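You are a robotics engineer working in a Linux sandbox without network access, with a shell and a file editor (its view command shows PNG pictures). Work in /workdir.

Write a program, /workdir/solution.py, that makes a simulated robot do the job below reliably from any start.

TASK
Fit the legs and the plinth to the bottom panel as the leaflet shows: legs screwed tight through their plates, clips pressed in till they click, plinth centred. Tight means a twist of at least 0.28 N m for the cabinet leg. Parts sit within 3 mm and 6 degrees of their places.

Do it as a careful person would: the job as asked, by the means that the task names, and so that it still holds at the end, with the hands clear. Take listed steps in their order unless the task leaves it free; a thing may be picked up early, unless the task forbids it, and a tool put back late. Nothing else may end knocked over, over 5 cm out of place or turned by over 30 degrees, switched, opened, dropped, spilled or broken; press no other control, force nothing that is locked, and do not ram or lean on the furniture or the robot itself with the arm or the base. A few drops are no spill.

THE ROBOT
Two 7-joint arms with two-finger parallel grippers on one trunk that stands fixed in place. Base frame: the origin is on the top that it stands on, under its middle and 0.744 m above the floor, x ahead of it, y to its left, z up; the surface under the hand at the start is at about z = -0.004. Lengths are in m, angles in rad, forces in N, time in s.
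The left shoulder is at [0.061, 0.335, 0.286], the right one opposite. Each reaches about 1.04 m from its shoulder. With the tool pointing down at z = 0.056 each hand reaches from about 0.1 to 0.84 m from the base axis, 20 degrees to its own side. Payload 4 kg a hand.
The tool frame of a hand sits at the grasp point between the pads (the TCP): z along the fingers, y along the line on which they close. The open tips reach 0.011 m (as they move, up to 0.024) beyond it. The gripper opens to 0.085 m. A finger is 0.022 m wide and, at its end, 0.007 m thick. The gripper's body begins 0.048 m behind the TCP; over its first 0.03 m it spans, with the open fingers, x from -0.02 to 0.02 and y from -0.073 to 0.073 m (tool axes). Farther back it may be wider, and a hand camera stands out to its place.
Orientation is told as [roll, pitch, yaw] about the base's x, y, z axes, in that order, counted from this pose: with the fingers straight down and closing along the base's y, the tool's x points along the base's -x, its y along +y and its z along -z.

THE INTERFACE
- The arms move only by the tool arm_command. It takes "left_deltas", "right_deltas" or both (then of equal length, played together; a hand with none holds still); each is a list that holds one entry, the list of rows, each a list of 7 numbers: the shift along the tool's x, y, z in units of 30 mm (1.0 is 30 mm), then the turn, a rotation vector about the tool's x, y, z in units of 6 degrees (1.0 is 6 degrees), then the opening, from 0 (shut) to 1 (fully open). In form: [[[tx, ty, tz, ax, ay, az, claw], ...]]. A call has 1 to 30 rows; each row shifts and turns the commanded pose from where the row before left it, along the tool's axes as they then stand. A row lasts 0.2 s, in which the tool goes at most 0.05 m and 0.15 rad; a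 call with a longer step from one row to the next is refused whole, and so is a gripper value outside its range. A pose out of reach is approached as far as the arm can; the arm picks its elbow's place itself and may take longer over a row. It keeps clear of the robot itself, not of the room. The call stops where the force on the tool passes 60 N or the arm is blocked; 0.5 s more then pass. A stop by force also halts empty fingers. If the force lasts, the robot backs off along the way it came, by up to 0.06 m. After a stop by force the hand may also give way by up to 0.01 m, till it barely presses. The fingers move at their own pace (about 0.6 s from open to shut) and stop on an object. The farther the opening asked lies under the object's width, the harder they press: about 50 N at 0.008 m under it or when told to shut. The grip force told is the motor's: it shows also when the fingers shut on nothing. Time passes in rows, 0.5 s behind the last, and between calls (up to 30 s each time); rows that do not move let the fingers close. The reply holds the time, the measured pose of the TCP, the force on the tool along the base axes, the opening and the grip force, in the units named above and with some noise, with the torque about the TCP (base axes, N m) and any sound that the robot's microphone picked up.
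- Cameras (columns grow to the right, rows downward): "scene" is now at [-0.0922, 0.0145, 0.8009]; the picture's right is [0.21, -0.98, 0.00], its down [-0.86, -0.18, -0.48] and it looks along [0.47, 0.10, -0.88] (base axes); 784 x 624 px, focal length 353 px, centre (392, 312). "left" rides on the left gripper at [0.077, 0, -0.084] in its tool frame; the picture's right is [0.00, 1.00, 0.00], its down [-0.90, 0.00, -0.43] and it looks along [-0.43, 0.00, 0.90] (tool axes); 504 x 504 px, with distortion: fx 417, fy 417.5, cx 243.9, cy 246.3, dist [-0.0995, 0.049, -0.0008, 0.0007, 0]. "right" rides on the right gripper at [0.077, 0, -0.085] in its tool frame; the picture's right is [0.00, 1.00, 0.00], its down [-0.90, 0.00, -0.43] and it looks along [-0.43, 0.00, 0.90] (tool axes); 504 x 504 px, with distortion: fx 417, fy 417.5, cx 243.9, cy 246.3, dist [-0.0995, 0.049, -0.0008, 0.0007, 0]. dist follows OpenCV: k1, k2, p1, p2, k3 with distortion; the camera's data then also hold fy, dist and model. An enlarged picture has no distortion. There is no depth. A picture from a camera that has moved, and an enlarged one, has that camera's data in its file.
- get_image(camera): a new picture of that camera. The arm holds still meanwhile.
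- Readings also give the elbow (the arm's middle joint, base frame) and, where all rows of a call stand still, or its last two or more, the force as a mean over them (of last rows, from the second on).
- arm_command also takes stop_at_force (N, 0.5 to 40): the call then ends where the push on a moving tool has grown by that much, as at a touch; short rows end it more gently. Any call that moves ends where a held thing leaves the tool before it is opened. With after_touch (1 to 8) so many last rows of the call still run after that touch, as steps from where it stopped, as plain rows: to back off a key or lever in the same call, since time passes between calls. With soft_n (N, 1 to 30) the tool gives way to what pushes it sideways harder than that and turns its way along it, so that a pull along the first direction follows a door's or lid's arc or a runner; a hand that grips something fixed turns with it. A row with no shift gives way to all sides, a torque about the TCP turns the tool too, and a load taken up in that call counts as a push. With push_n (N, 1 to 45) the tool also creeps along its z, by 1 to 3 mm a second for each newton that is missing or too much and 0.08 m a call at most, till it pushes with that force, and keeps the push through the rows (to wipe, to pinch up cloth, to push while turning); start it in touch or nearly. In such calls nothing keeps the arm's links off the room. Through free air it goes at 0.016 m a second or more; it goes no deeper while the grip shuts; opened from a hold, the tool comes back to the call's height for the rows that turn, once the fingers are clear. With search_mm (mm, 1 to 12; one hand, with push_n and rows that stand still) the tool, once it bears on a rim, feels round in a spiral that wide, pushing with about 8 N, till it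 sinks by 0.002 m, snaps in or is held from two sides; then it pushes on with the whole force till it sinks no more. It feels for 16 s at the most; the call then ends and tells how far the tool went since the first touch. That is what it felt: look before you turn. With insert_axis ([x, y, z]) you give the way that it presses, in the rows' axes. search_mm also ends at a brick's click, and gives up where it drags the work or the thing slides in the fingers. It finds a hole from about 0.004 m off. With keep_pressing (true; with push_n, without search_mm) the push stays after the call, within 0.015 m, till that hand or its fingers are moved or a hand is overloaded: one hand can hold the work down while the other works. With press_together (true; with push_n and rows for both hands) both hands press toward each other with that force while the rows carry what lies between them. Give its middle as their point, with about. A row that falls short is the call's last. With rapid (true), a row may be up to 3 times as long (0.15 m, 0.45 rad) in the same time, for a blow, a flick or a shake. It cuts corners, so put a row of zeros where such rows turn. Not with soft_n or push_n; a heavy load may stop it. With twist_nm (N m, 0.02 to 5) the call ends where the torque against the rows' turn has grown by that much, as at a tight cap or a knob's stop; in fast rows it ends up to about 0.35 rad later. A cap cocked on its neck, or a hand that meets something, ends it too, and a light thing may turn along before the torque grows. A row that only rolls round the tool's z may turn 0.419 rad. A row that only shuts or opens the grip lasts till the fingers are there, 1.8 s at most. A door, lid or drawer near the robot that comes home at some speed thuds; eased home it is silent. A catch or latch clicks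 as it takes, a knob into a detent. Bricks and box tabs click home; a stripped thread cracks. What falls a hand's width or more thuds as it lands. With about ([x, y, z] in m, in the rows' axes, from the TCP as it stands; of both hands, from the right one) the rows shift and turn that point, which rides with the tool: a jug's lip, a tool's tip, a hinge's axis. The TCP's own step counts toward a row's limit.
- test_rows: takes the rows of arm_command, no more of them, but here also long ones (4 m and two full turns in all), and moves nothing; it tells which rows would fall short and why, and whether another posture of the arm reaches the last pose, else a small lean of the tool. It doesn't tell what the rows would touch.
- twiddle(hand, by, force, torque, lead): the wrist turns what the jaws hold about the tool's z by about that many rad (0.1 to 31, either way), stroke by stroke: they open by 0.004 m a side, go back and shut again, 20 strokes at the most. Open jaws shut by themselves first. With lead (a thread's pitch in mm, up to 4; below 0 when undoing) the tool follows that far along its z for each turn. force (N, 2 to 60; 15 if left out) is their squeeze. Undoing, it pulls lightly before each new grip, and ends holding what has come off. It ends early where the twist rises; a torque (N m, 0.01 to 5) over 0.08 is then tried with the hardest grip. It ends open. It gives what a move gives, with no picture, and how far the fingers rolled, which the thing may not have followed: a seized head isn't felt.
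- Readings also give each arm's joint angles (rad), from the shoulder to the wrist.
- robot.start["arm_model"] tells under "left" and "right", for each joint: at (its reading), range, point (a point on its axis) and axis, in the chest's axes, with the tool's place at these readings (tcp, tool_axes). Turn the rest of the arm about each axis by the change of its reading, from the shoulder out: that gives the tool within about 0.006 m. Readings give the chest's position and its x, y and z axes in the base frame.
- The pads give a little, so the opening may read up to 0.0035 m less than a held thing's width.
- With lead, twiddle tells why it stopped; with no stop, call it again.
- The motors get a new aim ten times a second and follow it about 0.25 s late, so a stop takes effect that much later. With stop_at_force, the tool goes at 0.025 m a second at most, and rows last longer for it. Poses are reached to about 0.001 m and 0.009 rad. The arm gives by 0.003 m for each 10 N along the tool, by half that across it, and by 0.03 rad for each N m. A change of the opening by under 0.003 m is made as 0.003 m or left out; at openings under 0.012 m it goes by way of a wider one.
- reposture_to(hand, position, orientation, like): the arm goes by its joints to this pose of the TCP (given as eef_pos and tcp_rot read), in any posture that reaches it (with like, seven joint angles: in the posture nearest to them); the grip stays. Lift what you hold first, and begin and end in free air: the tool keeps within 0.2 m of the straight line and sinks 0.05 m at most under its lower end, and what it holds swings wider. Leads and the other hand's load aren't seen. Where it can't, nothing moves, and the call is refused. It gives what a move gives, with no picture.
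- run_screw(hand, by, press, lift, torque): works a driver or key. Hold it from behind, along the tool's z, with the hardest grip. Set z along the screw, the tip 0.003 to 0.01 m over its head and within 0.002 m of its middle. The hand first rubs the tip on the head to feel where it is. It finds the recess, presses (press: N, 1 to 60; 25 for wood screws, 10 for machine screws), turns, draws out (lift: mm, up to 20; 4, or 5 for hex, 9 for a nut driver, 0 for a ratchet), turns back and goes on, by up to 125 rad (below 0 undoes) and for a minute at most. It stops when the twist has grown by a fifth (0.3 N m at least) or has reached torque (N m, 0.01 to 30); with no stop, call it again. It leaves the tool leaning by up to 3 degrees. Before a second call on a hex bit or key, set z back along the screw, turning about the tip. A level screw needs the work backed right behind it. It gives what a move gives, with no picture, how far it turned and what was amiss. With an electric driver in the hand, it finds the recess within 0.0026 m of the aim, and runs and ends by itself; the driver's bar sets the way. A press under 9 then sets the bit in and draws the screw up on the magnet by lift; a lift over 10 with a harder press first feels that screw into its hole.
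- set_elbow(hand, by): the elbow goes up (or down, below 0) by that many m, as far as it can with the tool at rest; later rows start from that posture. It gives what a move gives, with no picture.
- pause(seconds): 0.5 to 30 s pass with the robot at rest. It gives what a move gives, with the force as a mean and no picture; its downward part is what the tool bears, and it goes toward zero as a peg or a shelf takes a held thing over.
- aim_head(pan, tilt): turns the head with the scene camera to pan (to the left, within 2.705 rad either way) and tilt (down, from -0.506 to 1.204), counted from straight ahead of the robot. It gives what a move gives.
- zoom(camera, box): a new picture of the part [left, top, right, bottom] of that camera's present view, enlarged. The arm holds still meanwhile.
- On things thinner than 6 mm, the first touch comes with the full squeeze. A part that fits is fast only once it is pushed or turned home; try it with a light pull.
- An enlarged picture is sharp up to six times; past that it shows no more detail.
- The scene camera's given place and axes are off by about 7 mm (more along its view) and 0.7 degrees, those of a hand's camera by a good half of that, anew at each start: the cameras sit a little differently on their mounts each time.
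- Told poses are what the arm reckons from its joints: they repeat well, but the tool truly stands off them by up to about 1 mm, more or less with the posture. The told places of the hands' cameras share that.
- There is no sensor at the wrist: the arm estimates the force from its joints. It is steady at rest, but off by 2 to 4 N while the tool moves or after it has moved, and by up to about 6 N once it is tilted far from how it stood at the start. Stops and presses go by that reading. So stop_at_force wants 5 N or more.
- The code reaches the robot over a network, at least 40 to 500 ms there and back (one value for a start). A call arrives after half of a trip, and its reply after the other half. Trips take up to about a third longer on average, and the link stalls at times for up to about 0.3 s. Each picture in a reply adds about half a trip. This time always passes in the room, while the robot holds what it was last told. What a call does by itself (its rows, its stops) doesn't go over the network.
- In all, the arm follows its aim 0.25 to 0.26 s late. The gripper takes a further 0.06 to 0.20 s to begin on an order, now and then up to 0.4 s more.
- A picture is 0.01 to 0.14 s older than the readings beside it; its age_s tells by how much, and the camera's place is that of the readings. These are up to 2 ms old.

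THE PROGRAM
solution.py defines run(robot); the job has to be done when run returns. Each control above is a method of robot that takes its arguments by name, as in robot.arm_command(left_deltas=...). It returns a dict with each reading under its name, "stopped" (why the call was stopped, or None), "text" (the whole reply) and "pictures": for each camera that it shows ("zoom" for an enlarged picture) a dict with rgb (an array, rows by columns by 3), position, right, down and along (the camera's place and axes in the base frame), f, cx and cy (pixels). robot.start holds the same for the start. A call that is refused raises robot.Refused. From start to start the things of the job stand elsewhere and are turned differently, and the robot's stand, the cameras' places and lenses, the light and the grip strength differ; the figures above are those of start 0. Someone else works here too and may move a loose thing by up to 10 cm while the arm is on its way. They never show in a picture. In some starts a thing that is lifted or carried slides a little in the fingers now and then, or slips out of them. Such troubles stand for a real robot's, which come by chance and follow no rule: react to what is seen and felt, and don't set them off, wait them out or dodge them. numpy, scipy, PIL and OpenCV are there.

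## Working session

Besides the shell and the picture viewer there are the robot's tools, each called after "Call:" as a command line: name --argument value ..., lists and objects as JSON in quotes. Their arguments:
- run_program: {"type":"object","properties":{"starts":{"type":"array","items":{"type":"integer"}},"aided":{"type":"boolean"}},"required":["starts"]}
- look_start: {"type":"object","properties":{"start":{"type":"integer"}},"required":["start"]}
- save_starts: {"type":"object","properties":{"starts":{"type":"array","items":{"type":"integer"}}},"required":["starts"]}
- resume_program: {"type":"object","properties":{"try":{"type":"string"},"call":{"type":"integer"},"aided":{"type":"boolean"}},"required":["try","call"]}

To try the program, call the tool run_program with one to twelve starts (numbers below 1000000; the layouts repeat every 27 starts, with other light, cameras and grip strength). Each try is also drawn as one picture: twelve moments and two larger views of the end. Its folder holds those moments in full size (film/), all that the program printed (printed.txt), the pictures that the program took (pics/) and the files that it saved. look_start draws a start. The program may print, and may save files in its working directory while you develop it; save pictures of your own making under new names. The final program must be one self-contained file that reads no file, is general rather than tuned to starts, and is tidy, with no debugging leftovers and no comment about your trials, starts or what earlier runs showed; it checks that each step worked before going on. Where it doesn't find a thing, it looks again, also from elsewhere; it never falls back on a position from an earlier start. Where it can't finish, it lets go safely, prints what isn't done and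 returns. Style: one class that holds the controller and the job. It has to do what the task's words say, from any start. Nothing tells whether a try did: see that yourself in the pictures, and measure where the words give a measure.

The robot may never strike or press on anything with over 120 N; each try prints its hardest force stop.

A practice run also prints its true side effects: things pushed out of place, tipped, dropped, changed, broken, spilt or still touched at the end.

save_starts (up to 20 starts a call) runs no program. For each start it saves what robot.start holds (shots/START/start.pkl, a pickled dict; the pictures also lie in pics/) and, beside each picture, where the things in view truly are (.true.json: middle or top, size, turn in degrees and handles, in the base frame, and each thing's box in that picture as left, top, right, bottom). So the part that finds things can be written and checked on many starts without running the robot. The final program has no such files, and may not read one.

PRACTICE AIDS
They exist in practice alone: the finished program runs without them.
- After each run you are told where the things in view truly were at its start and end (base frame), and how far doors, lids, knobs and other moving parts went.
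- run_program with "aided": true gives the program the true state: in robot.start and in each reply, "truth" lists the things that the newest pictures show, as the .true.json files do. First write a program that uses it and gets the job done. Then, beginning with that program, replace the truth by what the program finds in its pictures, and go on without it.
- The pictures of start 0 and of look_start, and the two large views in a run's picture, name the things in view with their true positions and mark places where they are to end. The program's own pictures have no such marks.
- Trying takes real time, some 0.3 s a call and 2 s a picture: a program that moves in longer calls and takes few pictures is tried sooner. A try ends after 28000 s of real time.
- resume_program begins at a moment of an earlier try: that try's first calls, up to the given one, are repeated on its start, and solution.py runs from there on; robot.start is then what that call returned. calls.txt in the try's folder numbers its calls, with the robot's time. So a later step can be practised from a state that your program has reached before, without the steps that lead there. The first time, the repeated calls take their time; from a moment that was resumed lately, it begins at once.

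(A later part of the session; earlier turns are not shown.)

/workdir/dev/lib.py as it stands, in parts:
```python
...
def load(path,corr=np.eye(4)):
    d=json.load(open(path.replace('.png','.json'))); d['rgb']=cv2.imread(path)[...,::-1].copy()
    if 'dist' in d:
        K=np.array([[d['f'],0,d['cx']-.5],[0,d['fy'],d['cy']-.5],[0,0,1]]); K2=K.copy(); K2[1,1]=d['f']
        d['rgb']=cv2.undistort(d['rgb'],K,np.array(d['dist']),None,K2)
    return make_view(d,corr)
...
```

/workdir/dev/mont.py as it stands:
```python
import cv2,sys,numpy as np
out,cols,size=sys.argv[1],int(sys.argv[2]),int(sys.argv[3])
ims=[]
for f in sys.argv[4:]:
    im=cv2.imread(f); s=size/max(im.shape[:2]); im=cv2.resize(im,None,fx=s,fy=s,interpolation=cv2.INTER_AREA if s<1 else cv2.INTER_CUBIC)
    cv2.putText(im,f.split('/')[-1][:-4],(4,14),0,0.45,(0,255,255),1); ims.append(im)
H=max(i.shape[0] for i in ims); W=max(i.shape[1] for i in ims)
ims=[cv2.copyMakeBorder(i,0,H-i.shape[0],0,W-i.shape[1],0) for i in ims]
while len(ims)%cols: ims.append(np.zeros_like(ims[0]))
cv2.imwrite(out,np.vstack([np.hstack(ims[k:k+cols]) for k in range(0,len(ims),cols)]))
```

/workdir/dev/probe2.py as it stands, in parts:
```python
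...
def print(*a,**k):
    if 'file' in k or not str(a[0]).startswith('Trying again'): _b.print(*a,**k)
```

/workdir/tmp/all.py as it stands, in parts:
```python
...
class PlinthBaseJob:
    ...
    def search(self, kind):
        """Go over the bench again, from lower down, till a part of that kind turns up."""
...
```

```bash
cd /workdir && awk '/^> tighten/{n++} n==3' runs/065_start74/trace.txt | grep "^stroke\| r p \|^twist" | sed -E 's/ real [0-9]*\([^)]*\)//' | cut -c1-210 | head -60; grep -n "LEG_HOLDS\|^SLACK\|^CRAMPED\|^FULL_TWIST\|^LEAST_TWIST\|^SNUG\|^CAUGHT\|^THREAD" src/*.py; sed -n 495,517p src/n_job.py
```

```text
twist 15.2 left 1.2 p=(-2.3 0.0 65.3) r=(0.0 -10.0 0.0) hold p=(11.7 0.0 63.7) r=(0.0 60.0 0.0) 0.10006511557241884
   #537 t=999.5(+1.4) arm_comma r p [0.5591, -0.1178, 0.9446] F [2.9, -1.3, -0.8] T [-0.01, 0.16, 0.24] w 0.0557 0.1   
   #538 t=1002.4(+2.9) reposture r p [0.5101, 0.2975, 0.528] F [3.2, -2.0, -0.7] T [0.2, 0.27, 0.63] w 0.0557 0.0 dq 0.61 off 0.05 q [ 0.74  0.6  -0.02  0.76 -0.6   0.98  2.18]  
   #539 t=1005.0(+2.6) reposture r p [0.1884, 0.4504, 0.1677] F [4.5, -4.2, 0.0] T [0.2, 0.61, 0.13] w 0.0557 0.1 dq 0.66 off 0.06 q [ 1.07  1.09 -0.06  1.   -1.21  0.97  1.88]  
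   #541 t=1006.5(+1.5) arm_comma r p [0.1903, 0.4495, 0.1265] F [5.0, -3.7, -0.2] T [0.18, 0.51, 0.37] w 0.0557 0.1   
   #543 t=1009.5(+3.0) arm_comma r p [0.1902, 0.4489, 0.0926] F [4.9, -4.4, -0.4] T [0.36, 0.63, 0.48] w 0.0557 0.0 {'stop_at_force': 9}  
   #548 t=1015.3(+1.1) arm_comma r p [0.1904, 0.4487, 0.0925] F [4.9, -4.4, -0.3] T [0.37, 0.64, 0.48] w 0.0448 0.0   
stroke 2.3987054392920157 0.00 0.00 [0 0 0 0 0] 0.15 [ 2.1 -1.1  0. ] [-2.6 -3.3  4.6] [ 4.9 -4.4 -0.3]
stroke 4.796579799150219 0.00 0.00 [0 0 0 0 0] -0.19 [ 2.3 -1.2 -1.1] [ 0.8 -0.5  0.9] [ 4.8 -4.4 -0.2]
stroke 7.190101545731355 0.00 0.00 [0 0 0 0 0] -0.02 [ 2.4 -1.6 -0.6] [-2.4 -3.4  2.8] [ 4.7 -4.5 -0.3]
stroke 9.590222547227729 0.00 0.00 [0 0 0 0 0] 0.05 [ 1.8 -1.3 -0.5] [-5.  -1.3  4.8] [ 4.9 -4.4 -0.2]
stroke 11.988927593323933 0.00 0.00 [0 0 0 0 0] -0.12 [ 1.7 -1.6  0.1] [-1.5 -2.5  2.5] [ 3.2 -4.7 -0.2]
stroke 14.390527852257291 0.00 0.00 [0 0 0 0 0] -0.1 [ 2.5 -0.9 -0.2] [-1.8 -2.8  2.3] [ 4.8 -4.3 -0.5]
stroke 16.79223972269783 0.00 0.00 [0 0 0 0 0] -0.01 [ 2.3 -0.5 -2. ] [-2.1 -3.2  5.4] [ 4.7 -4.3 -0.5]
stroke 19.17443146624257 0.08 0.00 [ 0.06 -0.07  0.13  0.12  0.18] 0.01 [ 3.6  1.6 -0.9] [ 1.9  0.2 -2.8] [ 1.2 -6.6  0.5]
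stroke 19.462587226733135 0.71 7.00 [0.7  0.75 0.74 0.63 0.72] -0.07 [0.7 3.9 0.8] [ 4.7  2.2 -1. ] [ 0.1 -8.9  1. ]
stroke 19.660026379257665 0.65 11.00 [0.51 0.53 0.86 0.71 0.64] 0.16 [0.4 4.5 1.2] [ 3.   4.5 -0.2] [  0.8 -10.7   1.5]
   #624 t=1171.0(+1.1) arm_comma r p [0.1795, 0.4463, 0.0921] F [4.4, -4.5, 0.2] T [0.07, 0.45, 0.16] w 0.0515 0.0   
   #625 t=1172.5(+1.5) arm_comma r p [0.18, 0.4473, 0.1667] F [4.0, -3.7, 0.3] T [0.18, 0.65, 0.09] w 0.0515 0.1   
   #626 t=1177.0(+4.5) reposture r p [0.4256, -0.1744, 0.4629] F [-0.6, -1.2, -0.3] T [0.2, -0.09, -0.11] w 0.0515 0.0 dq 1.19 off 0.02 q [ 0.41  0.15  0.02  1.2  -0.    1.7   1.88]  
src/g_grasps.py:39:LEG_HOLDS = make_grasps([((0, 0, 57), 0 * Z, tilt, 41.4, abs(tilt) / 100, True) for tilt in range(-70, 71, 10)])
src/m_robot.py:9:THREAD_TURN = 19.0
src/m_robot.py:10:CAUGHT_TURN = 7.0
src/m_robot.py:11:SLACK = 0.003
src/m_robot.py:12:LEAST_TWIST = 0.42
src/m_robot.py:13:SNUG_TWIST = 0.48
src/m_robot.py:14:FULL_TWIST = 0.8
src/m_robot.py:18:CRAMPED = 4.0
src/n_job.py:425:        holds = [hold for leg in self.seated("leg") for hold in self.find_holds(leg, LEG_HOLDS, 0.007, move)]
src/n_job.py:447:                 for hold in self.find_holds(other, LEG_HOLDS, 0.007, drag)]
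    def reach_for(self, part, plan):
        """From the hover, see that the part is still there and lower the open fingers round it."""
        hand, seen, views = plan.hand, make_thing(part.kind, part.pose @ plan.same, share=0), []
        for height in (0.035, 0):
            least = max(0.3 - 0.03 * min(self.mishaps, 4), 0.62 * seen.share)
            views += self.without_others([self.look_at(hand, part.kind, seen.pose)], part)
            seen = refit(part.kind, seen.pose, SHOVES, views, SLIDING)
            log('before grasp', show(inverse(part.pose @ plan.same) @ seen.pose), '%.2f' % seen.share)
            if seen.share < least:
                self.panel.share *= part.seat is None
                self.reviewed.discard(part.kind)
                raise RuntimeError(f"the {part.kind} has been moved")
            if height:
                self.glide(hand, lifted(seen.pose @ plan.grasp, height))
        goal = seen.pose @ plan.grasp
        if self.line(hand, goal, 0.004, stop_at_force=9) and length(place_of(goal) - place_of(self.tool(hand))) > 0.004:
            raise RuntimeError(f"the fingers met something beside the {part.kind}")

    def take_hold(self, plan):
        self.grip(plan.hand, 0)
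        if abs(self.gap(plan.hand) - plan.width) > 0.005:
            raise RuntimeError("the fingers did not close on the part")
```

```bash
cd /workdir && for n in 353 355 436 438 552 554 643 645 750 752 827 829; do ls runs/064_start182/pics/${n}_*.png; done > tmp/l.txt; python3 dev/mont.py tmp/a.png 4 330 $(cat tmp/l.txt); python3 - <<'E'
import json,numpy as np
for f in open('/workdir/tmp/l.txt').read().split():
    d=json.load(open(f.replace('.png','.json'))); print(f[-14:],d['position'],round(np.degrees(np.arctan2(d['right'][1],d['right'][0]))),d['along'],d['f'])
E
```

```text
s/353_zoom.png [0.3131, 0.1232, 0.2113] 91 [-0.341, -0.0034, -0.9401] 831.4
s/355_zoom.png [0.317, 0.1231, 0.1677] 91 [-0.3421, -0.0036, -0.9397] 697.2
s/436_zoom.png [0.2435, 0.5771, 0.3983] -90 [-0.0728, 0.0026, -0.9974] 396.3
s/438_zoom.png [0.2691, 0.5328, 0.3957] -90 [-0.0745, 0.0039, -0.9973] 396.3
s/552_zoom.png [0.2448, 0.5704, 0.3979] -150 [-0.0316, 0.0691, -0.9972] 396.3
s/554_zoom.png [0.2194, 0.5266, 0.396] -150 [-0.0303, 0.0717, -0.997] 396.3
s/643_zoom.png [0.2404, 0.5802, 0.3979] -60 [-0.0634, -0.0332, -0.9974] 396.3
s/645_zoom.png [0.2841, 0.5553, 0.3963] -60 [-0.0652, -0.0324, -0.9973] 396.3
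s/750_zoom.png [0.2323, 0.5768, 0.3979] 0 [-0.0024, -0.0757, -0.9972] 396.3
s/752_zoom.png [0.2765, 0.603, 0.3955] 0 [-0.0046, -0.0776, -0.997] 396.3
s/827_zoom.png [0.2329, 0.5261, 0.3975] 0 [0.0031, -0.0746, -0.9973] 396.3
s/829_zoom.png [0.277, 0.5516, 0.396] 0 [0.0014, -0.0753, -0.9972] 396.3
```

View /workdir/tmp/a.png

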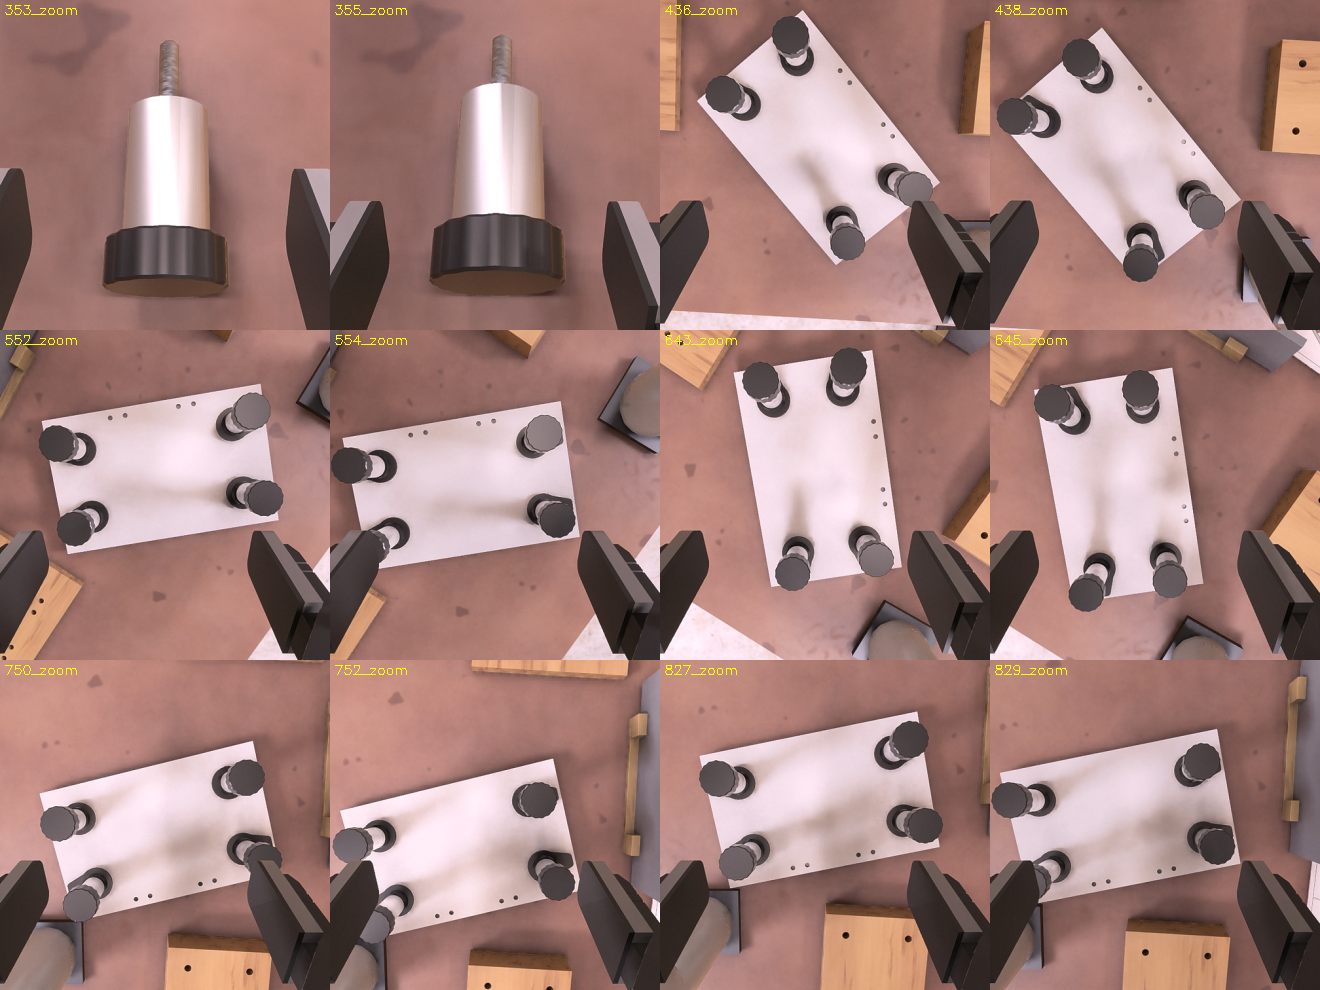

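```bash
cd /workdir && for n in 653 655 657 659; do ls runs/064_start182/pics/${n}_*.png; done > tmp/l.txt; python3 dev/mont.py tmp/a.png 4 330 $(cat tmp/l.txt); python3 - <<'E'
import json,numpy as np
for n in (377,379,384,386,388,390,447,449,451,453,562,564,566,568,653,655,657,659,774,776,778,780):
    d=json.load(open('/workdir/runs/064_start182/pics/%d_zoom.json'%n)); print(n,d['position'],'right',d['right'],'along',d['along'],d['f'])
E
sed -n 659,750p runs/064_start182/calls.txt | awk '{printf "%s:%s%s ",$1,$2,($4=="arm_command"?"":"("$4")")}'; grep -n "def grip" -A22 src/m_robot.py; sed -n 1,60p src/g_grasps.py
```

```text
377 [0.2842, 0.5529, 0.3947] right [0.5017, -0.865, -0.0072] along [-0.0721, -0.0335, -0.9968] 396.3
379 [0.2646, 0.6228, 0.393] right [0.5008, -0.8655, 0.0024] along [-0.0633, -0.0395, -0.9972] 396.3
384 [0.26, 0.3681, 0.168] right [-0.7718, -0.6358, -0.0038] along [-0.6147, 0.7477, -0.2509] 971.0
386 [0.2624, 0.3646, 0.1279] right [-0.772, -0.6357, -0.0042] along [-0.6146, 0.7481, -0.2502] 660.9
388 [0.3698, 0.6736, 0.2546] right [-0.0982, -0.9952, -0.003] along [-0.4266, 0.0448, -0.9033] 1215.9
390 [0.3685, 0.674, 0.2146] right [-0.098, -0.9952, -0.0019] along [-0.4276, 0.0439, -0.9029] 977.8
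447 [0.3421, 0.4845, 0.1458] right [-0.9955, 0.0954, -0.003] along [0.0954, 0.9926, -0.0763] 1049.9
449 [0.3431, 0.4795, 0.1076] right [-0.9955, 0.095, 0.0006] along [0.0946, 0.9922, -0.0817] 685.9
451 [0.1464, 0.399, 0.2695] right [-0.8164, 0.5776, 0.0013] along [0.1542, 0.2202, -0.9632] 1333.8
453 [0.1489, 0.4143, 0.2265] right [-0.8112, 0.5848, 0.0005] along [0.1547, 0.2155, -0.9642] 1071.3
562 [0.2604, 0.3695, 0.1638] right [-0.7724, -0.6352, -0.0002] along [-0.6152, 0.7481, -0.249] 971.0
564 [0.2635, 0.3662, 0.1238] right [-0.767, -0.6416, -0.0013] along [-0.6215, 0.7434, -0.2473] 663.0
566 [0.4329, 0.5982, 0.2548] right [-0.0969, -0.9953, -0.0012] along [-0.4267, 0.0427, -0.9034] 1215.9
568 [0.4316, 0.5983, 0.2144] right [-0.0967, -0.9953, -0.0008] along [-0.4273, 0.0422, -0.9031] 977.0
653 [0.3418, 0.4841, 0.142] right [-0.9953, 0.0973, -0.0012] along [0.0971, 0.9922, -0.0783] 1049.4
655 [0.3419, 0.4781, 0.0888] right [-0.9943, 0.1062, 0.0033] along [0.1054, 0.9903, -0.0907] 578.2
657 [0.1048, 0.6322, 0.2398] right [0.9877, 0.1564, 0.0017] along [0.0923, -0.5741, -0.8135] 1110.4
659 [0.1038, 0.6324, 0.1996] right [0.9862, 0.1653, 0.0013] along [0.0974, -0.5744, -0.8128] 907.0
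774 [0.2452, 0.3845, 0.1431] right [-0.5224, -0.8527, -0.0033] along [-0.8502, 0.5212, -0.0743] 1077.5
776 [0.2479, 0.3833, 0.1017] right [-0.5149, -0.8572, -0.0016] along [-0.8543, 0.5133, -0.0814] 676.7
778 [0.3383, 0.6732, 0.2509] right [0.9996, -0.0265, 0.0009] along [-0.0106, -0.4287, -0.9034] 1215.3
780 [0.3372, 0.6746, 0.2107] right [0.9998, -0.0175, 0.0001] along [-0.0074, -0.4297, -0.903] 976.6
659:1129.8 660:1130.8 661:1133.7 662:1135.4 663:1141.7 664:1142.4 665:1143.2 666:1144.0 667:1144.7 668:1145.5 669:1146.2 670:1147.0 671:1147.8 672:1148.5 673:1149.3 674:1150.0 675:1150.8 676:1151.6 677:1152.5 678:1155.5 679:1157.2 680:1160.3 681:1161.0 682:1161.8 683:1162.6 684:1163.3 685:1164.1 686:1164.8 687:1166.0 688:1167.0 689:1167.9 690:1168.9 691:1170.4 692:1174.4(reposture_to) 693:1176.0(reposture_to) 694:1179.5(reposture_to) 695:1180.7 696:1180.7(zoom) 697:1181.7 698:1181.8(zoom) 699:1182.8 700:1182.8(zoom) 701:1186.0(reposture_to) 702:1186.1(zoom) 703:1187.2 704:1187.2(zoom) 705:1188.5 706:1188.5(zoom) 707:1192.2(reposture_to) 708:1192.2(zoom) 709:1193.2 710:1193.3(zoom) 711:1194.3 712:1194.4(zoom) 713:1197.4 714:1199.8(reposture_to) 715:1201.7 716:1203.4(reposture_to) 717:1206.3(reposture_to) 718:1208.8(reposture_to) 719:1208.9(zoom) 720:1210.1 721:1210.1(zoom) 722:1212.8 723:1212.9(zoom) 724:1214.0 725:1214.1(zoom) 726:1216.8 727:1219.2 728:1221.5 729:1222.7 730:1229.3 731:1234.1 732:1234.9 733:1235.6 734:1236.6 735:1240.7 736:1241.7 737:1243.5 738:1244.2 739:1245.0 740:1245.8 741:1246.5 742:1247.3 743:1248.1 744:1248.8 745:1249.6 746:1250.3 747:1251.1 748:1251.9 749:1252.6 750:1253.4 113:    def grip(self, hand, opening):
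114-        self.opening[hand] = min(opening, FULL_OPENING)
115-        self.follow({hand: [self.tool(hand)]})
116-
117-    # ------------------------------------------------------------ keeping clear
118-
119-    def map_obstacles(self, *without):
120-        heights = self.heights.copy()
121-        for arm in self.arm.values():
122-            stamp(heights, SHAPES["column foot"], shift(arm.points[0] * [1, 1, 0]))
123-        for part in self.things:
124-            # The plinth tips at a touch, so it is given a wide berth as long as that leaves a way.
125-            berth = block((-0.005, 0.005), (-0.005, 0.005), (0.005,)) * (part.kind == "plinth" and self.mishaps < 5)
126-            if not any(part is other for other in without):
127-                for aside in np.unique(berth, axis=0):
128-                    stamp(heights, SHAPES[part.kind], shift(-self.top * Z) @ part.pose @ shift(aside))
129-        self.field = distance_field(heights)
130-
131-    def moving_balls(self, hand, postures, balls):
132-        places, tools = forward(self.arm[hand], postures)
133-        return np.concatenate([link_balls(places), carried_balls(balls, tools)], 1)
134-
135-    def body_balls(self, hand):


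# ---------------------------------------------------------------- grasps and seats

def make_grasps(rows):
    """Grasps from rows of: point gripped (mm), the jaws' turn, the tilt about them, width, cost, good for seating."""
    points, jaws, tilt, width, cost, final = map(np.array, zip(*rows))
    back = (0.009 - finger_reach(width * 1e-3))[:, None] * Z
    poses = shift(points * 1e-3) @ turn(np.radians(jaws)) @ turn(Y, np.radians(tilt)) @ FINGERS_DOWN @ shift(back)
    return SimpleNamespace(pose=poses, width=width * 1e-3, cost=cost, final=final)


# A positive tilt leans the hand so that its camera is on top.
GRASPS = {
    "plate": make_grasps(
        [((0, 0, 13.3 + 4 * np.cos(np.radians(tilt)) + 6 * abs(np.sin(np.radians(tilt)))), bearing * Z, tilt, 34,
          abs(tilt - 10) / 60 + 0.8 * max(np.cos(np.radians(bearing)) + 0.3, 0), -30 <= tilt <= 60)
         for bearing in range(0, 360, 15) for tilt in (-80, -30, -15, 0, 15, 30, 45, 60, 80)]
        + [((0, 0, 3), bearing * Z, tilt, 48, 1.5, False)
           for bearing in (-40, 0, 40, 140, 180, 220) for tilt in range(90, 271, 30)]),
    "leg": make_grasps(
        [((0, 0, 57), 0 * Z, tilt, 41.4, abs(tilt + 35) / 100, -50 <= tilt <= -10) for tilt in range(-130, 131, 10)]
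        + [((0, 0, 22), 0 * Z, tilt, 30, 1.5, False) for tilt in (-120, -90, -60, 60, 90, 120, 140)]
        + [((0, 0, -14), 0 * Z, tilt, 7.8, 2.5, False) for tilt in (-120, -90, 90, 120, 140)]
        + [((0, -14.5, 32), 90 * X, 0, 64, 3, False), ((0, 14.5, 32), -90 * X, 0, 64, 3, False)]),
    "clip": make_grasps(
        [(place_of(turn(Z, np.radians(bearing)) @ turn(Y, np.radians(tilt)), out * Z) + 12 * Z, bearing * Z,
          tilt, width, out / 10 + 0.5 * (tilt < 0), -45 <= tilt <= 65)
         for bearing, width in ((90, 34), (0, 19)) for tilt in range(-180, 180, 10) for out in (3, 6.5, 10)]
        + [(place_of(turn(X, np.radians(roll)) @ turn(Y, np.radians(tilt)), 3 * Z) + 8.5 * Z, roll * X,
            tilt, 31, 2, False)
           for roll in (-90, 90) for tilt in range(-90, 90, 15)]),
    "plinth": make_grasps(
        [((x, 0, 60), 0 * Z, tilt, 10, abs(x) / 60 + abs(tilt) / 40, True)
         for x in (-60, -30, 0, 30, 60) for tilt in (-30, -15, 0, 15, 30, 45)]
        + [((x, -out - tilt / 8, 38), 90 * X, tilt, 76, out / 3 + abs(x) / 60, False)
           for x in range(-120, 121, 30) for tilt in (0, 20) for out in (6, 9)]),
}
LEG_HOLDS = make_grasps([((0, 0, 57), 0 * Z, tilt, 41.4, abs(tilt) / 100, True) for tilt in range(-70, 71, 10)])
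TWISTS = make_grasps([((0, 0, 52), 0 * Z, tilt, 41.4, abs(tilt) / 12, True) for tilt in (0, -10, 10, -20, 20, 30)])
CLIP_HOLDS = make_grasps([((0, 0, 17), bearing * Z, tilt, width, abs(tilt) / 30 + bearing / 90, True)
                          for bearing, width in ((0, 19), (90, 34)) for tilt in range(-40, 61, 10)])
PRESSES = make_grasps([((0, 0, 40.5 + abs(tilt) / 6), bearing * Z, tilt, 0,
                        abs(bearing - 90) / 60 + abs(tilt) / 8, True)
                       for bearing in (45, 70, 90, 110, 135) for tilt in (0, -8, 8, -16, 16, 24)])
# How a part may be approached: the play beside each finger, the hand's turn out of line, and the added cost.
APPROACHES = ([(0.007, 0 * X, 0), (0.0025, 0 * X, 1)]
              + [(0.005, vector, 6) for vector in grid(0.26, 0, 0.26, step=0.25) if vector.any()])
SAME_WAYS = {"plate": turn(Z, [0]), "leg": turn(Z, np.arange(24) * np.pi / 12),
             "clip": turn(Z, [0, np.pi]), "plinth": turn(Z, [0, np.pi])}
SEATS = {"plate": shift(SOCKETS) @ turn(Z, np.pi * (SOCKETS[:, 0] < 0)), "leg": shift(SOCKETS + 0.02 * Z),
         "clip": shift(CLIP_SEATS), "plinth": shift([CLIP_SEATS.mean(0) + 0.004 * Z])}
# How far a part goes into its seat, and how far it stands out, as a rule and at most, before it is made fast.
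DEPTH = {"plate": 0.008, "leg": 0.032, "clip": 0.007, "plinth": 0.02}
PROUD = {"plate": 0.0, "leg": 0.004, "clip": 0.001, "plinth": 0.0}
PROUDEST = {"plate": 0.0032, "leg": 0.007, "clip": 0.0038, "plinth": 0.008}
# The offsets from its seat at which a part is tried, one after the other.
AROUND = shift(lathe([(0.0015, 0), (0.003, 0)], sides=6))
MISSES = {"plate": [*turn(Z, [0, 0, 0.05, -0.05]), *AROUND[:6]], "leg": [*turn(Z, [0, 0]), *AROUND],
          "clip": [*turn(Z, [0, 0]), *AROUND], "plinth": shift(np.outer([0, 1, -1, 2, -2, 3, -3, 4, -4], 0.0007 * Y))}
```

View /workdir/tmp/a.png

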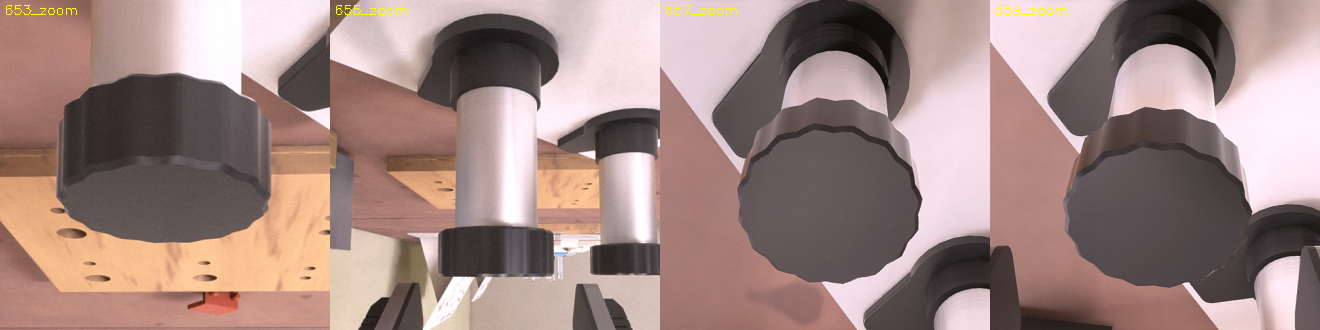

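```bash
cd /workdir && sed -n 1,116p src/m_robot.py; sed -n 483,495p src/n_job.py; sed -n 517,686p src/n_job.py
```

```text
# ---------------------------------------------------------------- the robot and its job

HOVER = 0.075
PANEL_THICKNESS = 0.016
PANEL_SHARE = 0.4
HELD_SHARE = 0.35
THREAD_TURN = 19.0
CAUGHT_TURN = 7.0
SLACK = 0.003
LEAST_TWIST = 0.42
SNUG_TWIST = 0.48
FULL_TWIST = 0.8
LIGHT_PUSH = 4
FIRM_PUSH = 30
FULL_PUSH = 50
CRAMPED = 4.0
PATIENCE = 60
STEREO_STEPS = np.array([(0, 0, 0), (0.12, -0.07, 0), (-0.07, -0.12, 0)])
SWINGS = np.array([0, 0.3, -0.3, 0.65, -0.65])
FOLDS = [(-0.15, 0, 1.75, 0, 1.4), (0.15, 0, 1.2, 0, 1.7), (0.12, 0, 0.5, 0, 1.0), (0.45, 0, 0.7, 0, 1.7)]
UPRIGHT = (-0.1, 0, 0.4, 0, 0.3)
LEVERS = np.array([0.5, 0.6, 0.4, 0.5, 0.25, 0.3, 0.08])
# A step that goes wrong raises RuntimeError; the others come from pictures that leave nothing to measure.
MISHAPS = (RuntimeError, ValueError, IndexError, cv2.error)


class PlinthBaseJob:
    """Drives the two arms through the leaflet's steps: plates, legs, clips, plinth."""

    def __init__(self, robot):
        self.robot = robot
        self.state = dict(robot.start)
        chest = shift(self.state["chest position"])
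        self.arm = {hand: make_arm(self.state["arm_model"][hand], chest) for hand in HANDS}
        self.opening = dict.fromkeys(HANDS, FULL_OPENING)
        self.held = dict.fromkeys(HANDS)
        self.first = {camera: make_view(picture) for camera, picture in self.state["pictures"].items()}
        self.told_mount = {hand: inverse(self.tool(hand)) @ self.first[hand].pose for hand in HANDS}
        self.mount = dict(self.told_mount)
        self.bench = None
        self.top = 0.0
        self.heights = np.full(MAP_SIZE, TALLEST, np.float32)
        self.things = []
        self.panel = None
        self.mirages = []
        self.clicks = 0
        self.sprung = 0
        self.mishaps = 0
        self.cornered = 0
        self.reviewed = set()
        self.random = np.random.default_rng(0)
        self.field = distance_field(self.heights)

    # ------------------------------------------------------------ readings and plain moves

    def call(self, name, **arguments):
        try:
            reply = getattr(self.robot, name)(**arguments)
        except self.robot.Refused as refusal:
            raise RuntimeError(f"{name} was refused: {refusal}") from None
        self.state.update(reply)
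        heard = str(reply.get("heard"))
        clicks = heard.count("snap") + heard.count("click")
        self.clicks, self.sprung = self.clicks + clicks, max(self.sprung + heard.count("pop") - clicks, 0)
        return reply

    def tool(self, hand):
        pose = shift(self.state[hand + "_eef_pos"])
        pose[:3, :3] = Rotation.from_euler("xyz", self.state[hand + "_tcp_rot"]).as_matrix()
        return pose @ FINGERS_DOWN

    def posture(self, hand):
        return np.array(self.state[hand + "_joint angles"])

    def gap(self, hand):
        return self.state[hand + "_opening"]

    def force(self, hand):
        return np.array(self.state[hand + "_force"])

    def twist(self, hand):
        return self.state[hand + "_wrist_torque"][2]

    def rows(self, hand, poses):
        claw = min(self.opening[hand] / FULL_OPENING, 1.0)
        return [[*map(float, place_of(step) / 0.03), *map(float, turn_of(step) / np.radians(6)), float(claw)]
                for step in inverse(np.array([self.tool(hand), *poses[:-1]])) @ poses]

    def follow(self, ways, **options):
        """Take each hand through its poses, one in each row; returns why the move was stopped, if so."""
        rows = {hand + "_deltas": self.rows(hand, poses) for hand, poses in ways.items()}
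        for first in range(0, max(map(len, rows.values())), 30):
            reply = self.call("arm_command", **{name: [rows[name][first:first + 30]] for name in rows}, **options)
            if reply["stopped"]:
                return reply["stopped"]
        return None

    def line(self, hand, goal, pace=0.04, **options):
        """Go straight to a tool pose, by at most pace a row."""
        start = self.tool(hand)
        change = inverse(start) @ goal
        count = int(max(length(place_of(change)) / pace, length(turn_of(change)) / 0.13)) + 1
        return self.follow({hand: partway(start, goal, count)}, **options)

    def glide(self, hand, goal, pace=0.04):
        """A straight move through free air."""
        stopped = self.line(hand, goal, pace)
        if stopped:
            raise RuntimeError(stopped)

    def grip(self, hand, opening):
        self.opening[hand] = min(opening, FULL_OPENING)
        self.follow({hand: [self.tool(hand)]})

    # ------------------------------------------------------------ picking and placing

    def look_at(self, hand, kind, pose):
        """A close view of a part from a hand's camera."""
        corners = apply(pose, SHAPES[kind].corners)
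        return self.look(hand, np.vstack(corners + 0.006 * np.vstack([np.eye(3), -np.eye(3)])[:, None]))

    def hover(self, plan, alone=True):
        """Open the fingers as far as the plan says and bring them over their goal."""
        self.grip(plan.hand, plan.width + 2 * plan.play)
        self.go(plan.hand, plan.over, alone)

    def reach_for(self, part, plan):

    def note_held(self, part, plan):
        part.pose, part.grasp, part.final = inverse(plan.settled), plan.settled, plan.final
        part.share, part.waited, part.turned, part.resisted = 1.0, False, 0.0, 0
        self.held = {plan.hand: part, other_hand(plan.hand): None}

    def pick(self, kind):
        """Pick up a loose part of the kind, or one that is in the way, by a grasp from which it can reach a seat."""
        if not self.loose(kind):
            self.search(kind)
        part = max(self.in_the_way() or self.loose(kind), key=lambda part: min(part.merit, 0.8) - 0.1 * part.tries
                   - 0.05 * length(middle(part) - middle(self.panel)))
        part.tries, part.moves = max(part.tries, 0) + 1, 0
        self.inspect(part)
        if part.seat is not None:
            return
        plan = self.plan_pick(part)
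        self.map_obstacles()
        self.hover(plan)
        self.reach_for(part, plan)
        self.take_hold(plan)
        self.forget(part)
        skin = apply(part.pose, SHAPES[part.kind].skin)
        self.note_held(part, plan)
        for leg in self.seated("leg"):
            away = min((skin - middle(leg)) * [1, 1, 0], key=length)
            if length(away) < 0.024:
                self.glide(plan.hand, shift(0.01 * unit(away) + 0.012 * Z) @ self.tool(plan.hand), 0.005)
        self.glide(plan.hand, shift(0.08 * Z) @ self.tool(plan.hand), 0.02)

    def see_held(self, hand, in_doubt=False):
        """Measure how the part lies in the fingers. Any may have slid; a round one may also have turned."""
        held, tool = self.held[hand], self.tool(hand)
        if self.gap(hand) < 0.004:
            raise RuntimeError(f"the {held.kind} has slipped out")
        part = make_thing(held.kind, tool @ shift(-place_of(held.pose @ held.grasp) * Y) @ held.pose)
        near, far = tool @ SLIPS @ inverse(tool), tool @ SLIDES @ inverse(tool)
        if held.kind == "plate":
            near = np.vstack([near, part.pose @ SPINS @ inverse(part.pose)])
        elif held.kind == "clip":
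            square = make_thing("clip", tool @ inverse(held.grasp))
            part.pose = shift(middle(part) - middle(square)) @ square.pose
            near, far = near[SLIPS[:, 0, 0] == 1], tool @ CLIP_SLIDES @ inverse(tool)
        views = self.without_others([self.look_at(hand, held.kind, part.pose)], part)
        maps = [prepared(view, self.bench, [*self.things, part]) for view in views if held.kind != "plinth"]
        seen = refit(held.kind, part.pose, near, views, NEARLY, maps)
        if in_doubt or seen.share < min(0.7, held.share - 0.04):
            wide = refit(held.kind, part.pose, far, views, NEARLY, maps)
            seen = wide if wide.merit > seen.merit + 0.03 and wide.share > 0.45 else seen
        log('in hand', show(inverse(part.pose) @ seen.pose), '%.2f' % seen.share)
        held.pose, held.share = inverse(tool) @ seen.pose if seen.share > HELD_SHARE else held.pose, seen.share

    def arrive(self, hand, posture):
        """Carry the held part to a posture; returns whether it still lies in the fingers as it did."""
        before = self.held[hand].pose
        self.go(hand, posture)
        self.see_held(hand)
        slide = self.held[hand].pose @ inverse(before)
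        return length(place_of(slide)) < 0.003 and length(turn_of(slide)) < 0.07

    def insert(self, plan):
        """Lower the held part into its seat. Where it meets the rim, lift it and try a little aside."""
        hand, held, seat = plan.hand, self.held[plan.hand], inverse(self.panel.pose) @ plan.goal
        if not self.arrive(hand, plan.over):
            return
        if held.kind == "leg" and held.unseated:
            # A leg that has fallen out may have taken its plate along.
            held.unseated = False
            self.doubt_plates()
            return self.review("plate")
        views = [self.look(hand)]
        if held.kind == "plinth":
            self.glide(hand, shift(0.03 * self.panel.pose[:3, 1] + 0.03 * Z) @ self.tool(hand))
        else:
            self.line(hand, shift((DEPTH[held.kind] + 0.022) * Z) @ plan.goal @ plan.grasp, 0.005, stop_at_force=8)
        if not self.locate_panel([*views, self.look(hand)], FLOATING) and not held.waited:
            held.waited = True
            raise RuntimeError("the panel is not where it was")
        clicks, over = self.clicks, shift((DEPTH[held.kind] + 0.005) * Z)
        for miss in MISSES[held.kind]:
            goal = self.panel.pose @ seat @ miss @ inverse(held.pose)
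            if held.kind == "plinth":
                self.glide(hand, shift((self.tool(hand) - goal)[2, 3] * Z) @ goal)
            self.glide(hand, over @ goal, 0.015)
            self.glide(hand, over @ goal)
            bias = self.force(hand)
            self.line(hand, shift((PROUD[held.kind] - 0.006) * Z) @ goal, 0.0015, stop_at_force=7)
            if held.kind == "plinth":
                self.bed_down(hand, bias, goal)
            log('SHORT', (place_of(self.tool(hand)) - place_of(goal)) * 1e3)
            self.see_held(hand)
            off = inverse(self.panel.pose @ seat) @ self.tool(hand) @ held.pose
            log('off', show(off))
            if -0.007 < off[2, 3] < PROUDEST[held.kind] and off[2, 2] > np.cos(0.08):
                if held.kind == "clip":
                    self.push_home(hand, bias, clicks)
                self.release(hand)
                held.seat, held.tries = self.nearest_seat(held.kind, self.panel.pose @ seat), 0
                held.fast = held.kind == "clip" and self.clicks > clicks
                self.move_panel(self.panel.pose)
                return
            self.glide(hand, shift((over[2, 3] - off[2, 3]) * Z) @ self.tool(hand), 0.01)
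            self.see_held(hand, in_doubt=True)
        held.final, self.panel.share = held.kind == "plinth", 0
        raise RuntimeError(f"the {held.kind} does not go in")

    def set_down(self, plan):
        if not self.arrive(plan.hand, plan.over):
            return
        goal = plan.goal @ inverse(self.held[plan.hand].pose)
        if not self.line(plan.hand, shift(0.03 * Z) @ goal, 0.005, stop_at_force=8):
            self.line(plan.hand, shift(-0.002 * Z) @ goal, 0.003, stop_at_force=6)
        self.release(plan.hand)

    def hand_over(self, plan):
        """Pass the held part, in the air, to the other hand."""
        taker, giver = plan.hand, other_hand(plan.hand)
        if not self.arrive(giver, plan.offer):
            return
        self.hover(plan, alone=False)
        self.see_held(giver)
        held, back = self.held[giver], shift(-HOVER * Z)
        goal = self.tool(giver) @ held.pose @ plan.settled
        self.glide(taker, goal @ shift(-0.035 * Z))
        try:
            self.line(taker, goal, 0.004, stop_at_force=7)
            log('short of the part', show(inverse(goal) @ self.tool(taker)))
            if length(place_of(goal) - place_of(self.tool(taker))) > 0.004:
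                raise RuntimeError("the hands did not meet")
            self.take_hold(plan)
        except RuntimeError:
            self.grip(taker, plan.width + 2 * plan.play)
            self.glide(taker, self.tool(taker) @ back, 0.02)
            raise
        self.grip(giver, self.gap(giver) + 0.012)
        self.note_held(held, plan)
        self.glide(giver, self.tool(giver) @ back, 0.02)

    def release(self, hand):
        self.grip(hand, self.gap(hand) + 0.007)
        held, self.held[hand] = self.held[hand], None
        if held:
            held.pose = self.tool(hand) @ held.pose
            self.things.append(held)
        self.glide(hand, lifted(self.tool(hand), HOVER), 0.02)

    def deliver(self, hand):
        """Take the held part one move nearer to a seat: into it, on to the bench or into the other hand."""
        held = self.held[hand]
        self.see_held(hand)
        self.map_obstacles()
        held.moves += 1
        if held.moves > (12 if held.kind == "plinth" else 6):
            return self.unload(hand)
        unseen, due = 20 * (held.share < HELD_SHARE), held.kind == self.undone()[0]
        poses, extra = self.entries(held.kind)
        seating = self.plan_placing(hand, poses, extra + (unseen if held.final and due else np.inf))
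        if seating.cost < 5:
            return self.insert(seating)
        held.ahead = held.ahead or self.look_ahead(held)
        laying = self.plan_placing(hand, held.ahead.stages, held.ahead.laid.clip(0, 50) + 50 * (held.kind == "plinth"))
        if laying.cost == np.inf:
            laying = self.plan_unloading(hand, 30 - 3 * min(self.mishaps, 7))
        passing = due and self.plan_passing(hand, min(seating.cost, laying.cost) - unseen)
        log('deliver', seating.cost, laying.cost, passing and passing.cost)
        if passing and passing.cost < min(seating.cost, laying.cost) + 1.5:
            return self.hand_over(passing)
        if min(seating.cost, laying.cost) == np.inf:
            raise RuntimeError(f"no way on with the {held.kind}")
        return self.insert(seating) if seating.cost < laying.cost else self.set_down(laying)
```

```bash
cd /workdir && grep -n "def lifted" -A8 src/*.py; cat > dev/t96.py <<'E'
"""approaches: how far each of the two legs of the way went"""
import sys,glob,re,numpy as np
N=0; D=[]
for f in sorted(glob.glob('runs/0[456]*/trace.txt')):
    P={'l':[],'r':[]}; step=''
    for l in open(f):
        if l.startswith('> ') and l.split()[1] in('tighten','pick','press','centre','shift_panel'): step=l.split()[1]
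        m=re.search(r'#(\d+) .* (arm_comma|reposture) ([lr]) p \[([^\]]*)\]',l)
        if not m: continue
        p=np.array(eval(m.group(4))); h=m.group(3); P[h].append(p)
        if "'stop_at_force': 9}" in l and len(P[h])>2:
            a,b,c=P[h][-3:]; N+=1
            d1,d2,d=[np.linalg.norm(x)*1e3 for x in(b-a,c-b,c-a)]
            if 'STOP' not in l: D.append((d1,d2,d))
            if 'STOP' not in l and (abs(d2-35)>4): print(f[5:-10],m.group(1),step,h,np.round((b-a)*1e3),np.round((c-b)*1e3),np.round(c,3))
D=np.array(D); print(N,np.percentile(D,[0,.1,1,50,99,99.9,100],axis=0).T.round(1))
E
python3 dev/t96.py | tail -30
```

```text
src/g_grasps.py:63:def lifted(tools, height):
src/g_grasps.py-64-    """The tool poses, raised along the way up between the jaws."""
src/g_grasps.py-65-    jaws = tools[..., :3, 1]
src/g_grasps.py-66-    return shift(height * unit(Z - jaws * jaws[..., 2:])) @ tools
src/g_grasps.py-67-
src/g_grasps.py-68-
src/g_grasps.py-69-def askew(grasps, vector):
src/g_grasps.py-70-    """The grasps, turned about the middle between the pads; a light part comes round as the fingers shut."""
src/g_grasps.py-71-    pads = shift(np.outer(finger_reach(grasps.width) - 0.009, Z))
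050_start136 750 pick r [  3.  -0. -36.] [ -2.  -2. -42.] [0.512 0.284 0.072]
050_start138 118 pick r [  2.   2. -36.] [ -1.  -4. -42.] [0.159 0.446 0.03 ]
050_start138 327 pick l [  1.  -1. -35.] [ -2.   3. -44.] [ 0.377 -0.416  0.023]
050_start139 134 pick l [  1.   2. -37.] [ -4.  -2. -40.] [0.636 0.609 0.037]
050_start140 896 pick r [  3.  -2. -38.] [ -0.  -1. -39.] [0.387 0.176 0.069]
051_start142 452 pick r [  5.   1. -49.] [ -0.  -1. -31.] [ 0.393 -0.365  0.027]
051_start143 132 pick r [  2.  -1. -37.] [ -3.  -2. -41.] [0.519 0.223 0.036]
051_start144 108 pick r [  2.  -1. -36.] [ -2.  -2. -42.] [0.555 0.156 0.034]
052_start148 341 pick r [  2.   1. -35.] [ -1.  -4. -45.] [0.226 0.526 0.018]
052_start149 156 pick l [  1.   1. -36.] [ -2.  -1. -42.] [0.724 0.615 0.029]
052_start149 750 pick l [  5.  -1. -34.] [  1.  -0. -44.] [0.824 0.499 0.019]
052_start149 802 pick l [  1.   2. -36.] [ -3.  -2. -43.] [0.821 0.514 0.016]
052_start150 290 pick l [  4.  -1. -36.] [ -2.   3. -43.] [ 0.278 -0.348  0.025]
052_start151 801 pick r [  1.  -1. -37.] [ -1.  -2. -41.] [0.257 0.294 0.025]
052_start152 327 pick l [  2.  -1. -36.] [ -3.   3. -43.] [ 0.443 -0.369  0.023]
061_start138 112 pick r [  2.   2. -34.] [ -1.  -5. -44.] [0.159 0.445 0.029]
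061_start138 194 pick r [ -5.  -1. -34.] [ -6.  -6. -43.] [0.167 0.44  0.027]
061_start138 338 pick l [  1.  -0. -35.] [ -2.   4. -43.] [ 0.377 -0.415  0.023]
061_start166 880 pick r [  5.  -0. -36.] [ -2.  -2. -43.] [0.478 0.293 0.078]
061_start188 262 pick l [  2.  -1. -38.] [ -1.   2. -39.] [ 0.248 -0.311  0.031]
062_start167 96 pick r [  1.  -2. -47.] [  2.   3. -20.] [0.562 0.362 0.038]
062_start168 748 pick r [  3.  -0. -36.] [ -4.  -2. -42.] [0.487 0.358 0.072]
062_start173 76 pick r [  3.   1. -36.] [ -3.  -3. -41.] [0.241 0.29  0.039]
065_start182 697 tighten r [  2.  -0. -36.] [ -1.  -2. -43.] [0.187 0.46  0.089]
065_start182 796 pick l [ -1.   3. -35.] [ -2.  -4. -44.] [0.37  1.013 0.014]
065_start74 358 tighten r [ -2.  -0. -26.] [  1.  -2. -46.] [0.355 0.589 0.088]
065_start74 827 pick l [ -0.   4. -35.] [ -1.  -5. -45.] [0.371 1.014 0.016]
1833 [[26.6 31.1 35.2 40.  46.2 49.6 50.3]
 [20.3 30.3 32.9 35.1 43.3 45.7 46.3]
 [66.7 67.6 70.7 75.1 80.2 83.6 85.3]]
```

```bash
cd /workdir && cat > dev/t97.py <<'E'
import sys,pickle,re,numpy as np
class U(pickle.Unpickler):
    def find_class(s,m,n):
        try: return super().find_class(m,n)
        except Exception: return type(n,(),{})
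for a in sys.argv[1:]:
    r,n=a.split(':'); n=int(n); V={}
    f=open('runs/%s/views.pkl'%r,'rb')
    while True:
        try: d=U(f).load()
        except Exception: break
        V[d['n']]=d['state'],d['camera']
    on=False; print('==',a)
    for l in open('runs/%s/trace.txt'%r):
        m=re.search(r'#(\d+) ',l)
        if m: on=n-3<=int(m.group(1))<=n+1
        if not on: continue
        if m: print(re.sub(r' real \d*\([^)]*\)| T \[[^]]*\]','',l.strip())[:190])
        elif l.strip().startswith('view'):
            s,c=V[int(l.split()[1])]
            if c!='scene': print('  view',c,s['clock'],s[c+'_eef_pos'],s[c+'_joint angles'])
E
python3 dev/t97.py 062_start167:96 065_start74:358 061_start166:880 065_start74:827 065_start182:697
```

```text
== 062_start167:96
#94 t=153.2(+2.4) arm_comma r p [0.5599, 0.3592, 0.0583] F [0.7, 0.5, 0.2] w 0.048 0.0
  view right 153.2 [0.5599, 0.3592, 0.0583] [0.918, 1.239, -0.03, 0.644, -0.03, 0.737, 0.106]
#96 t=157.2(+4.0) arm_comma r p [0.5617, 0.3618, 0.0382] F [0.3, 1.0, -1.0] w 0.048 0.1 {'stop_at_force': 9}
#97 t=158.5(+1.3) arm_comma r p [0.5617, 0.3618, 0.0381] F [0.3, 0.8, -0.2] w 0.032 78.4
== 065_start74:358
#356 t=645.0(+1.4) arm_comma r p [0.3542, 0.5913, 0.1345] F [4.3, -2.7, -0.8] w 0.056 0.1
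  view right 645.0 [0.3542, 0.5913, 0.1345] [1.34, 1.363, 0.586, 0.744, 0.922, -0.531, -1.34]
#358 t=649.2(+4.2) arm_comma r p [0.3547, 0.5891, 0.0883] F [4.6, -4.3, -1.4] w 0.056 0.0 {'stop_at_force': 9}
  view left 649.2 [0.183, 0.4526, 0.175] [-1.773, 0.291, -0.983, 2.239, 0.106, 1.061, 2.628]
== 061_start166:880
#878 t=1691.5(+1.3) arm_comma r p [0.4796, 0.2944, 0.1204] F [0.4, -0.8, 0.3] w 0.0227 0.0
  view right 1691.5 [0.4796, 0.2944, 0.1204] [0.906, 1.091, -0.056, 0.679, -0.094, 1.143, 0.571]
#880 t=1694.6(+3.1) arm_comma r p [0.4777, 0.2926, 0.0778] F [-0.7, -0.3, -0.3] w 0.0227 0.1 {'stop_at_force': 9}
#881 t=1695.8(+1.2) arm_comma r p [0.4778, 0.2929, 0.0802] F [-1.1, -1.4, -0.4] w 0.0099 36.6
== 065_start74:827
#825 t=1550.8(+1.4) arm_comma l p [0.3724, 1.0189, 0.0606] F [-0.2, -1.2, 1.3] w 0.048 0.4
  view left 1550.8 [0.3724, 1.0189, 0.0606] [-1.161, 1.236, 0.044, 0.524, -0.106, 1.222, 0.367]
#827 t=1554.0(+3.2) arm_comma l p [0.3714, 1.0137, 0.0159] F [-0.7, -1.2, 1.3] w 0.048 0.1 {'stop_at_force': 9}
#828 t=1555.8(+1.8) arm_comma l p [0.3712, 1.0141, 0.0168] F [-0.8, -1.9, 1.5] w 0.0339 76.7
== 065_start182:697
#695 t=1207.5(+1.0) arm_comma r p [0.1875, 0.4616, 0.1316] F [1.6, 1.1, 0.7] w 0.0551 0.2
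  view right 1207.5 [0.1875, 0.4616, 0.1316] [1.126, 1.121, -0.051, 0.916, -0.983, 0.887, -1.491]
#697 t=1210.4(+2.9) arm_comma r p [0.1867, 0.4599, 0.089] F [1.5, 0.8, 0.9] w 0.0551 0.0 {'stop_at_force': 9}
  view left 1210.4 [0.3603, 0.6033, 0.1683] [-0.728, 0.391, 0.017, 1.859, -0.007, 0.888, -1.47]
```

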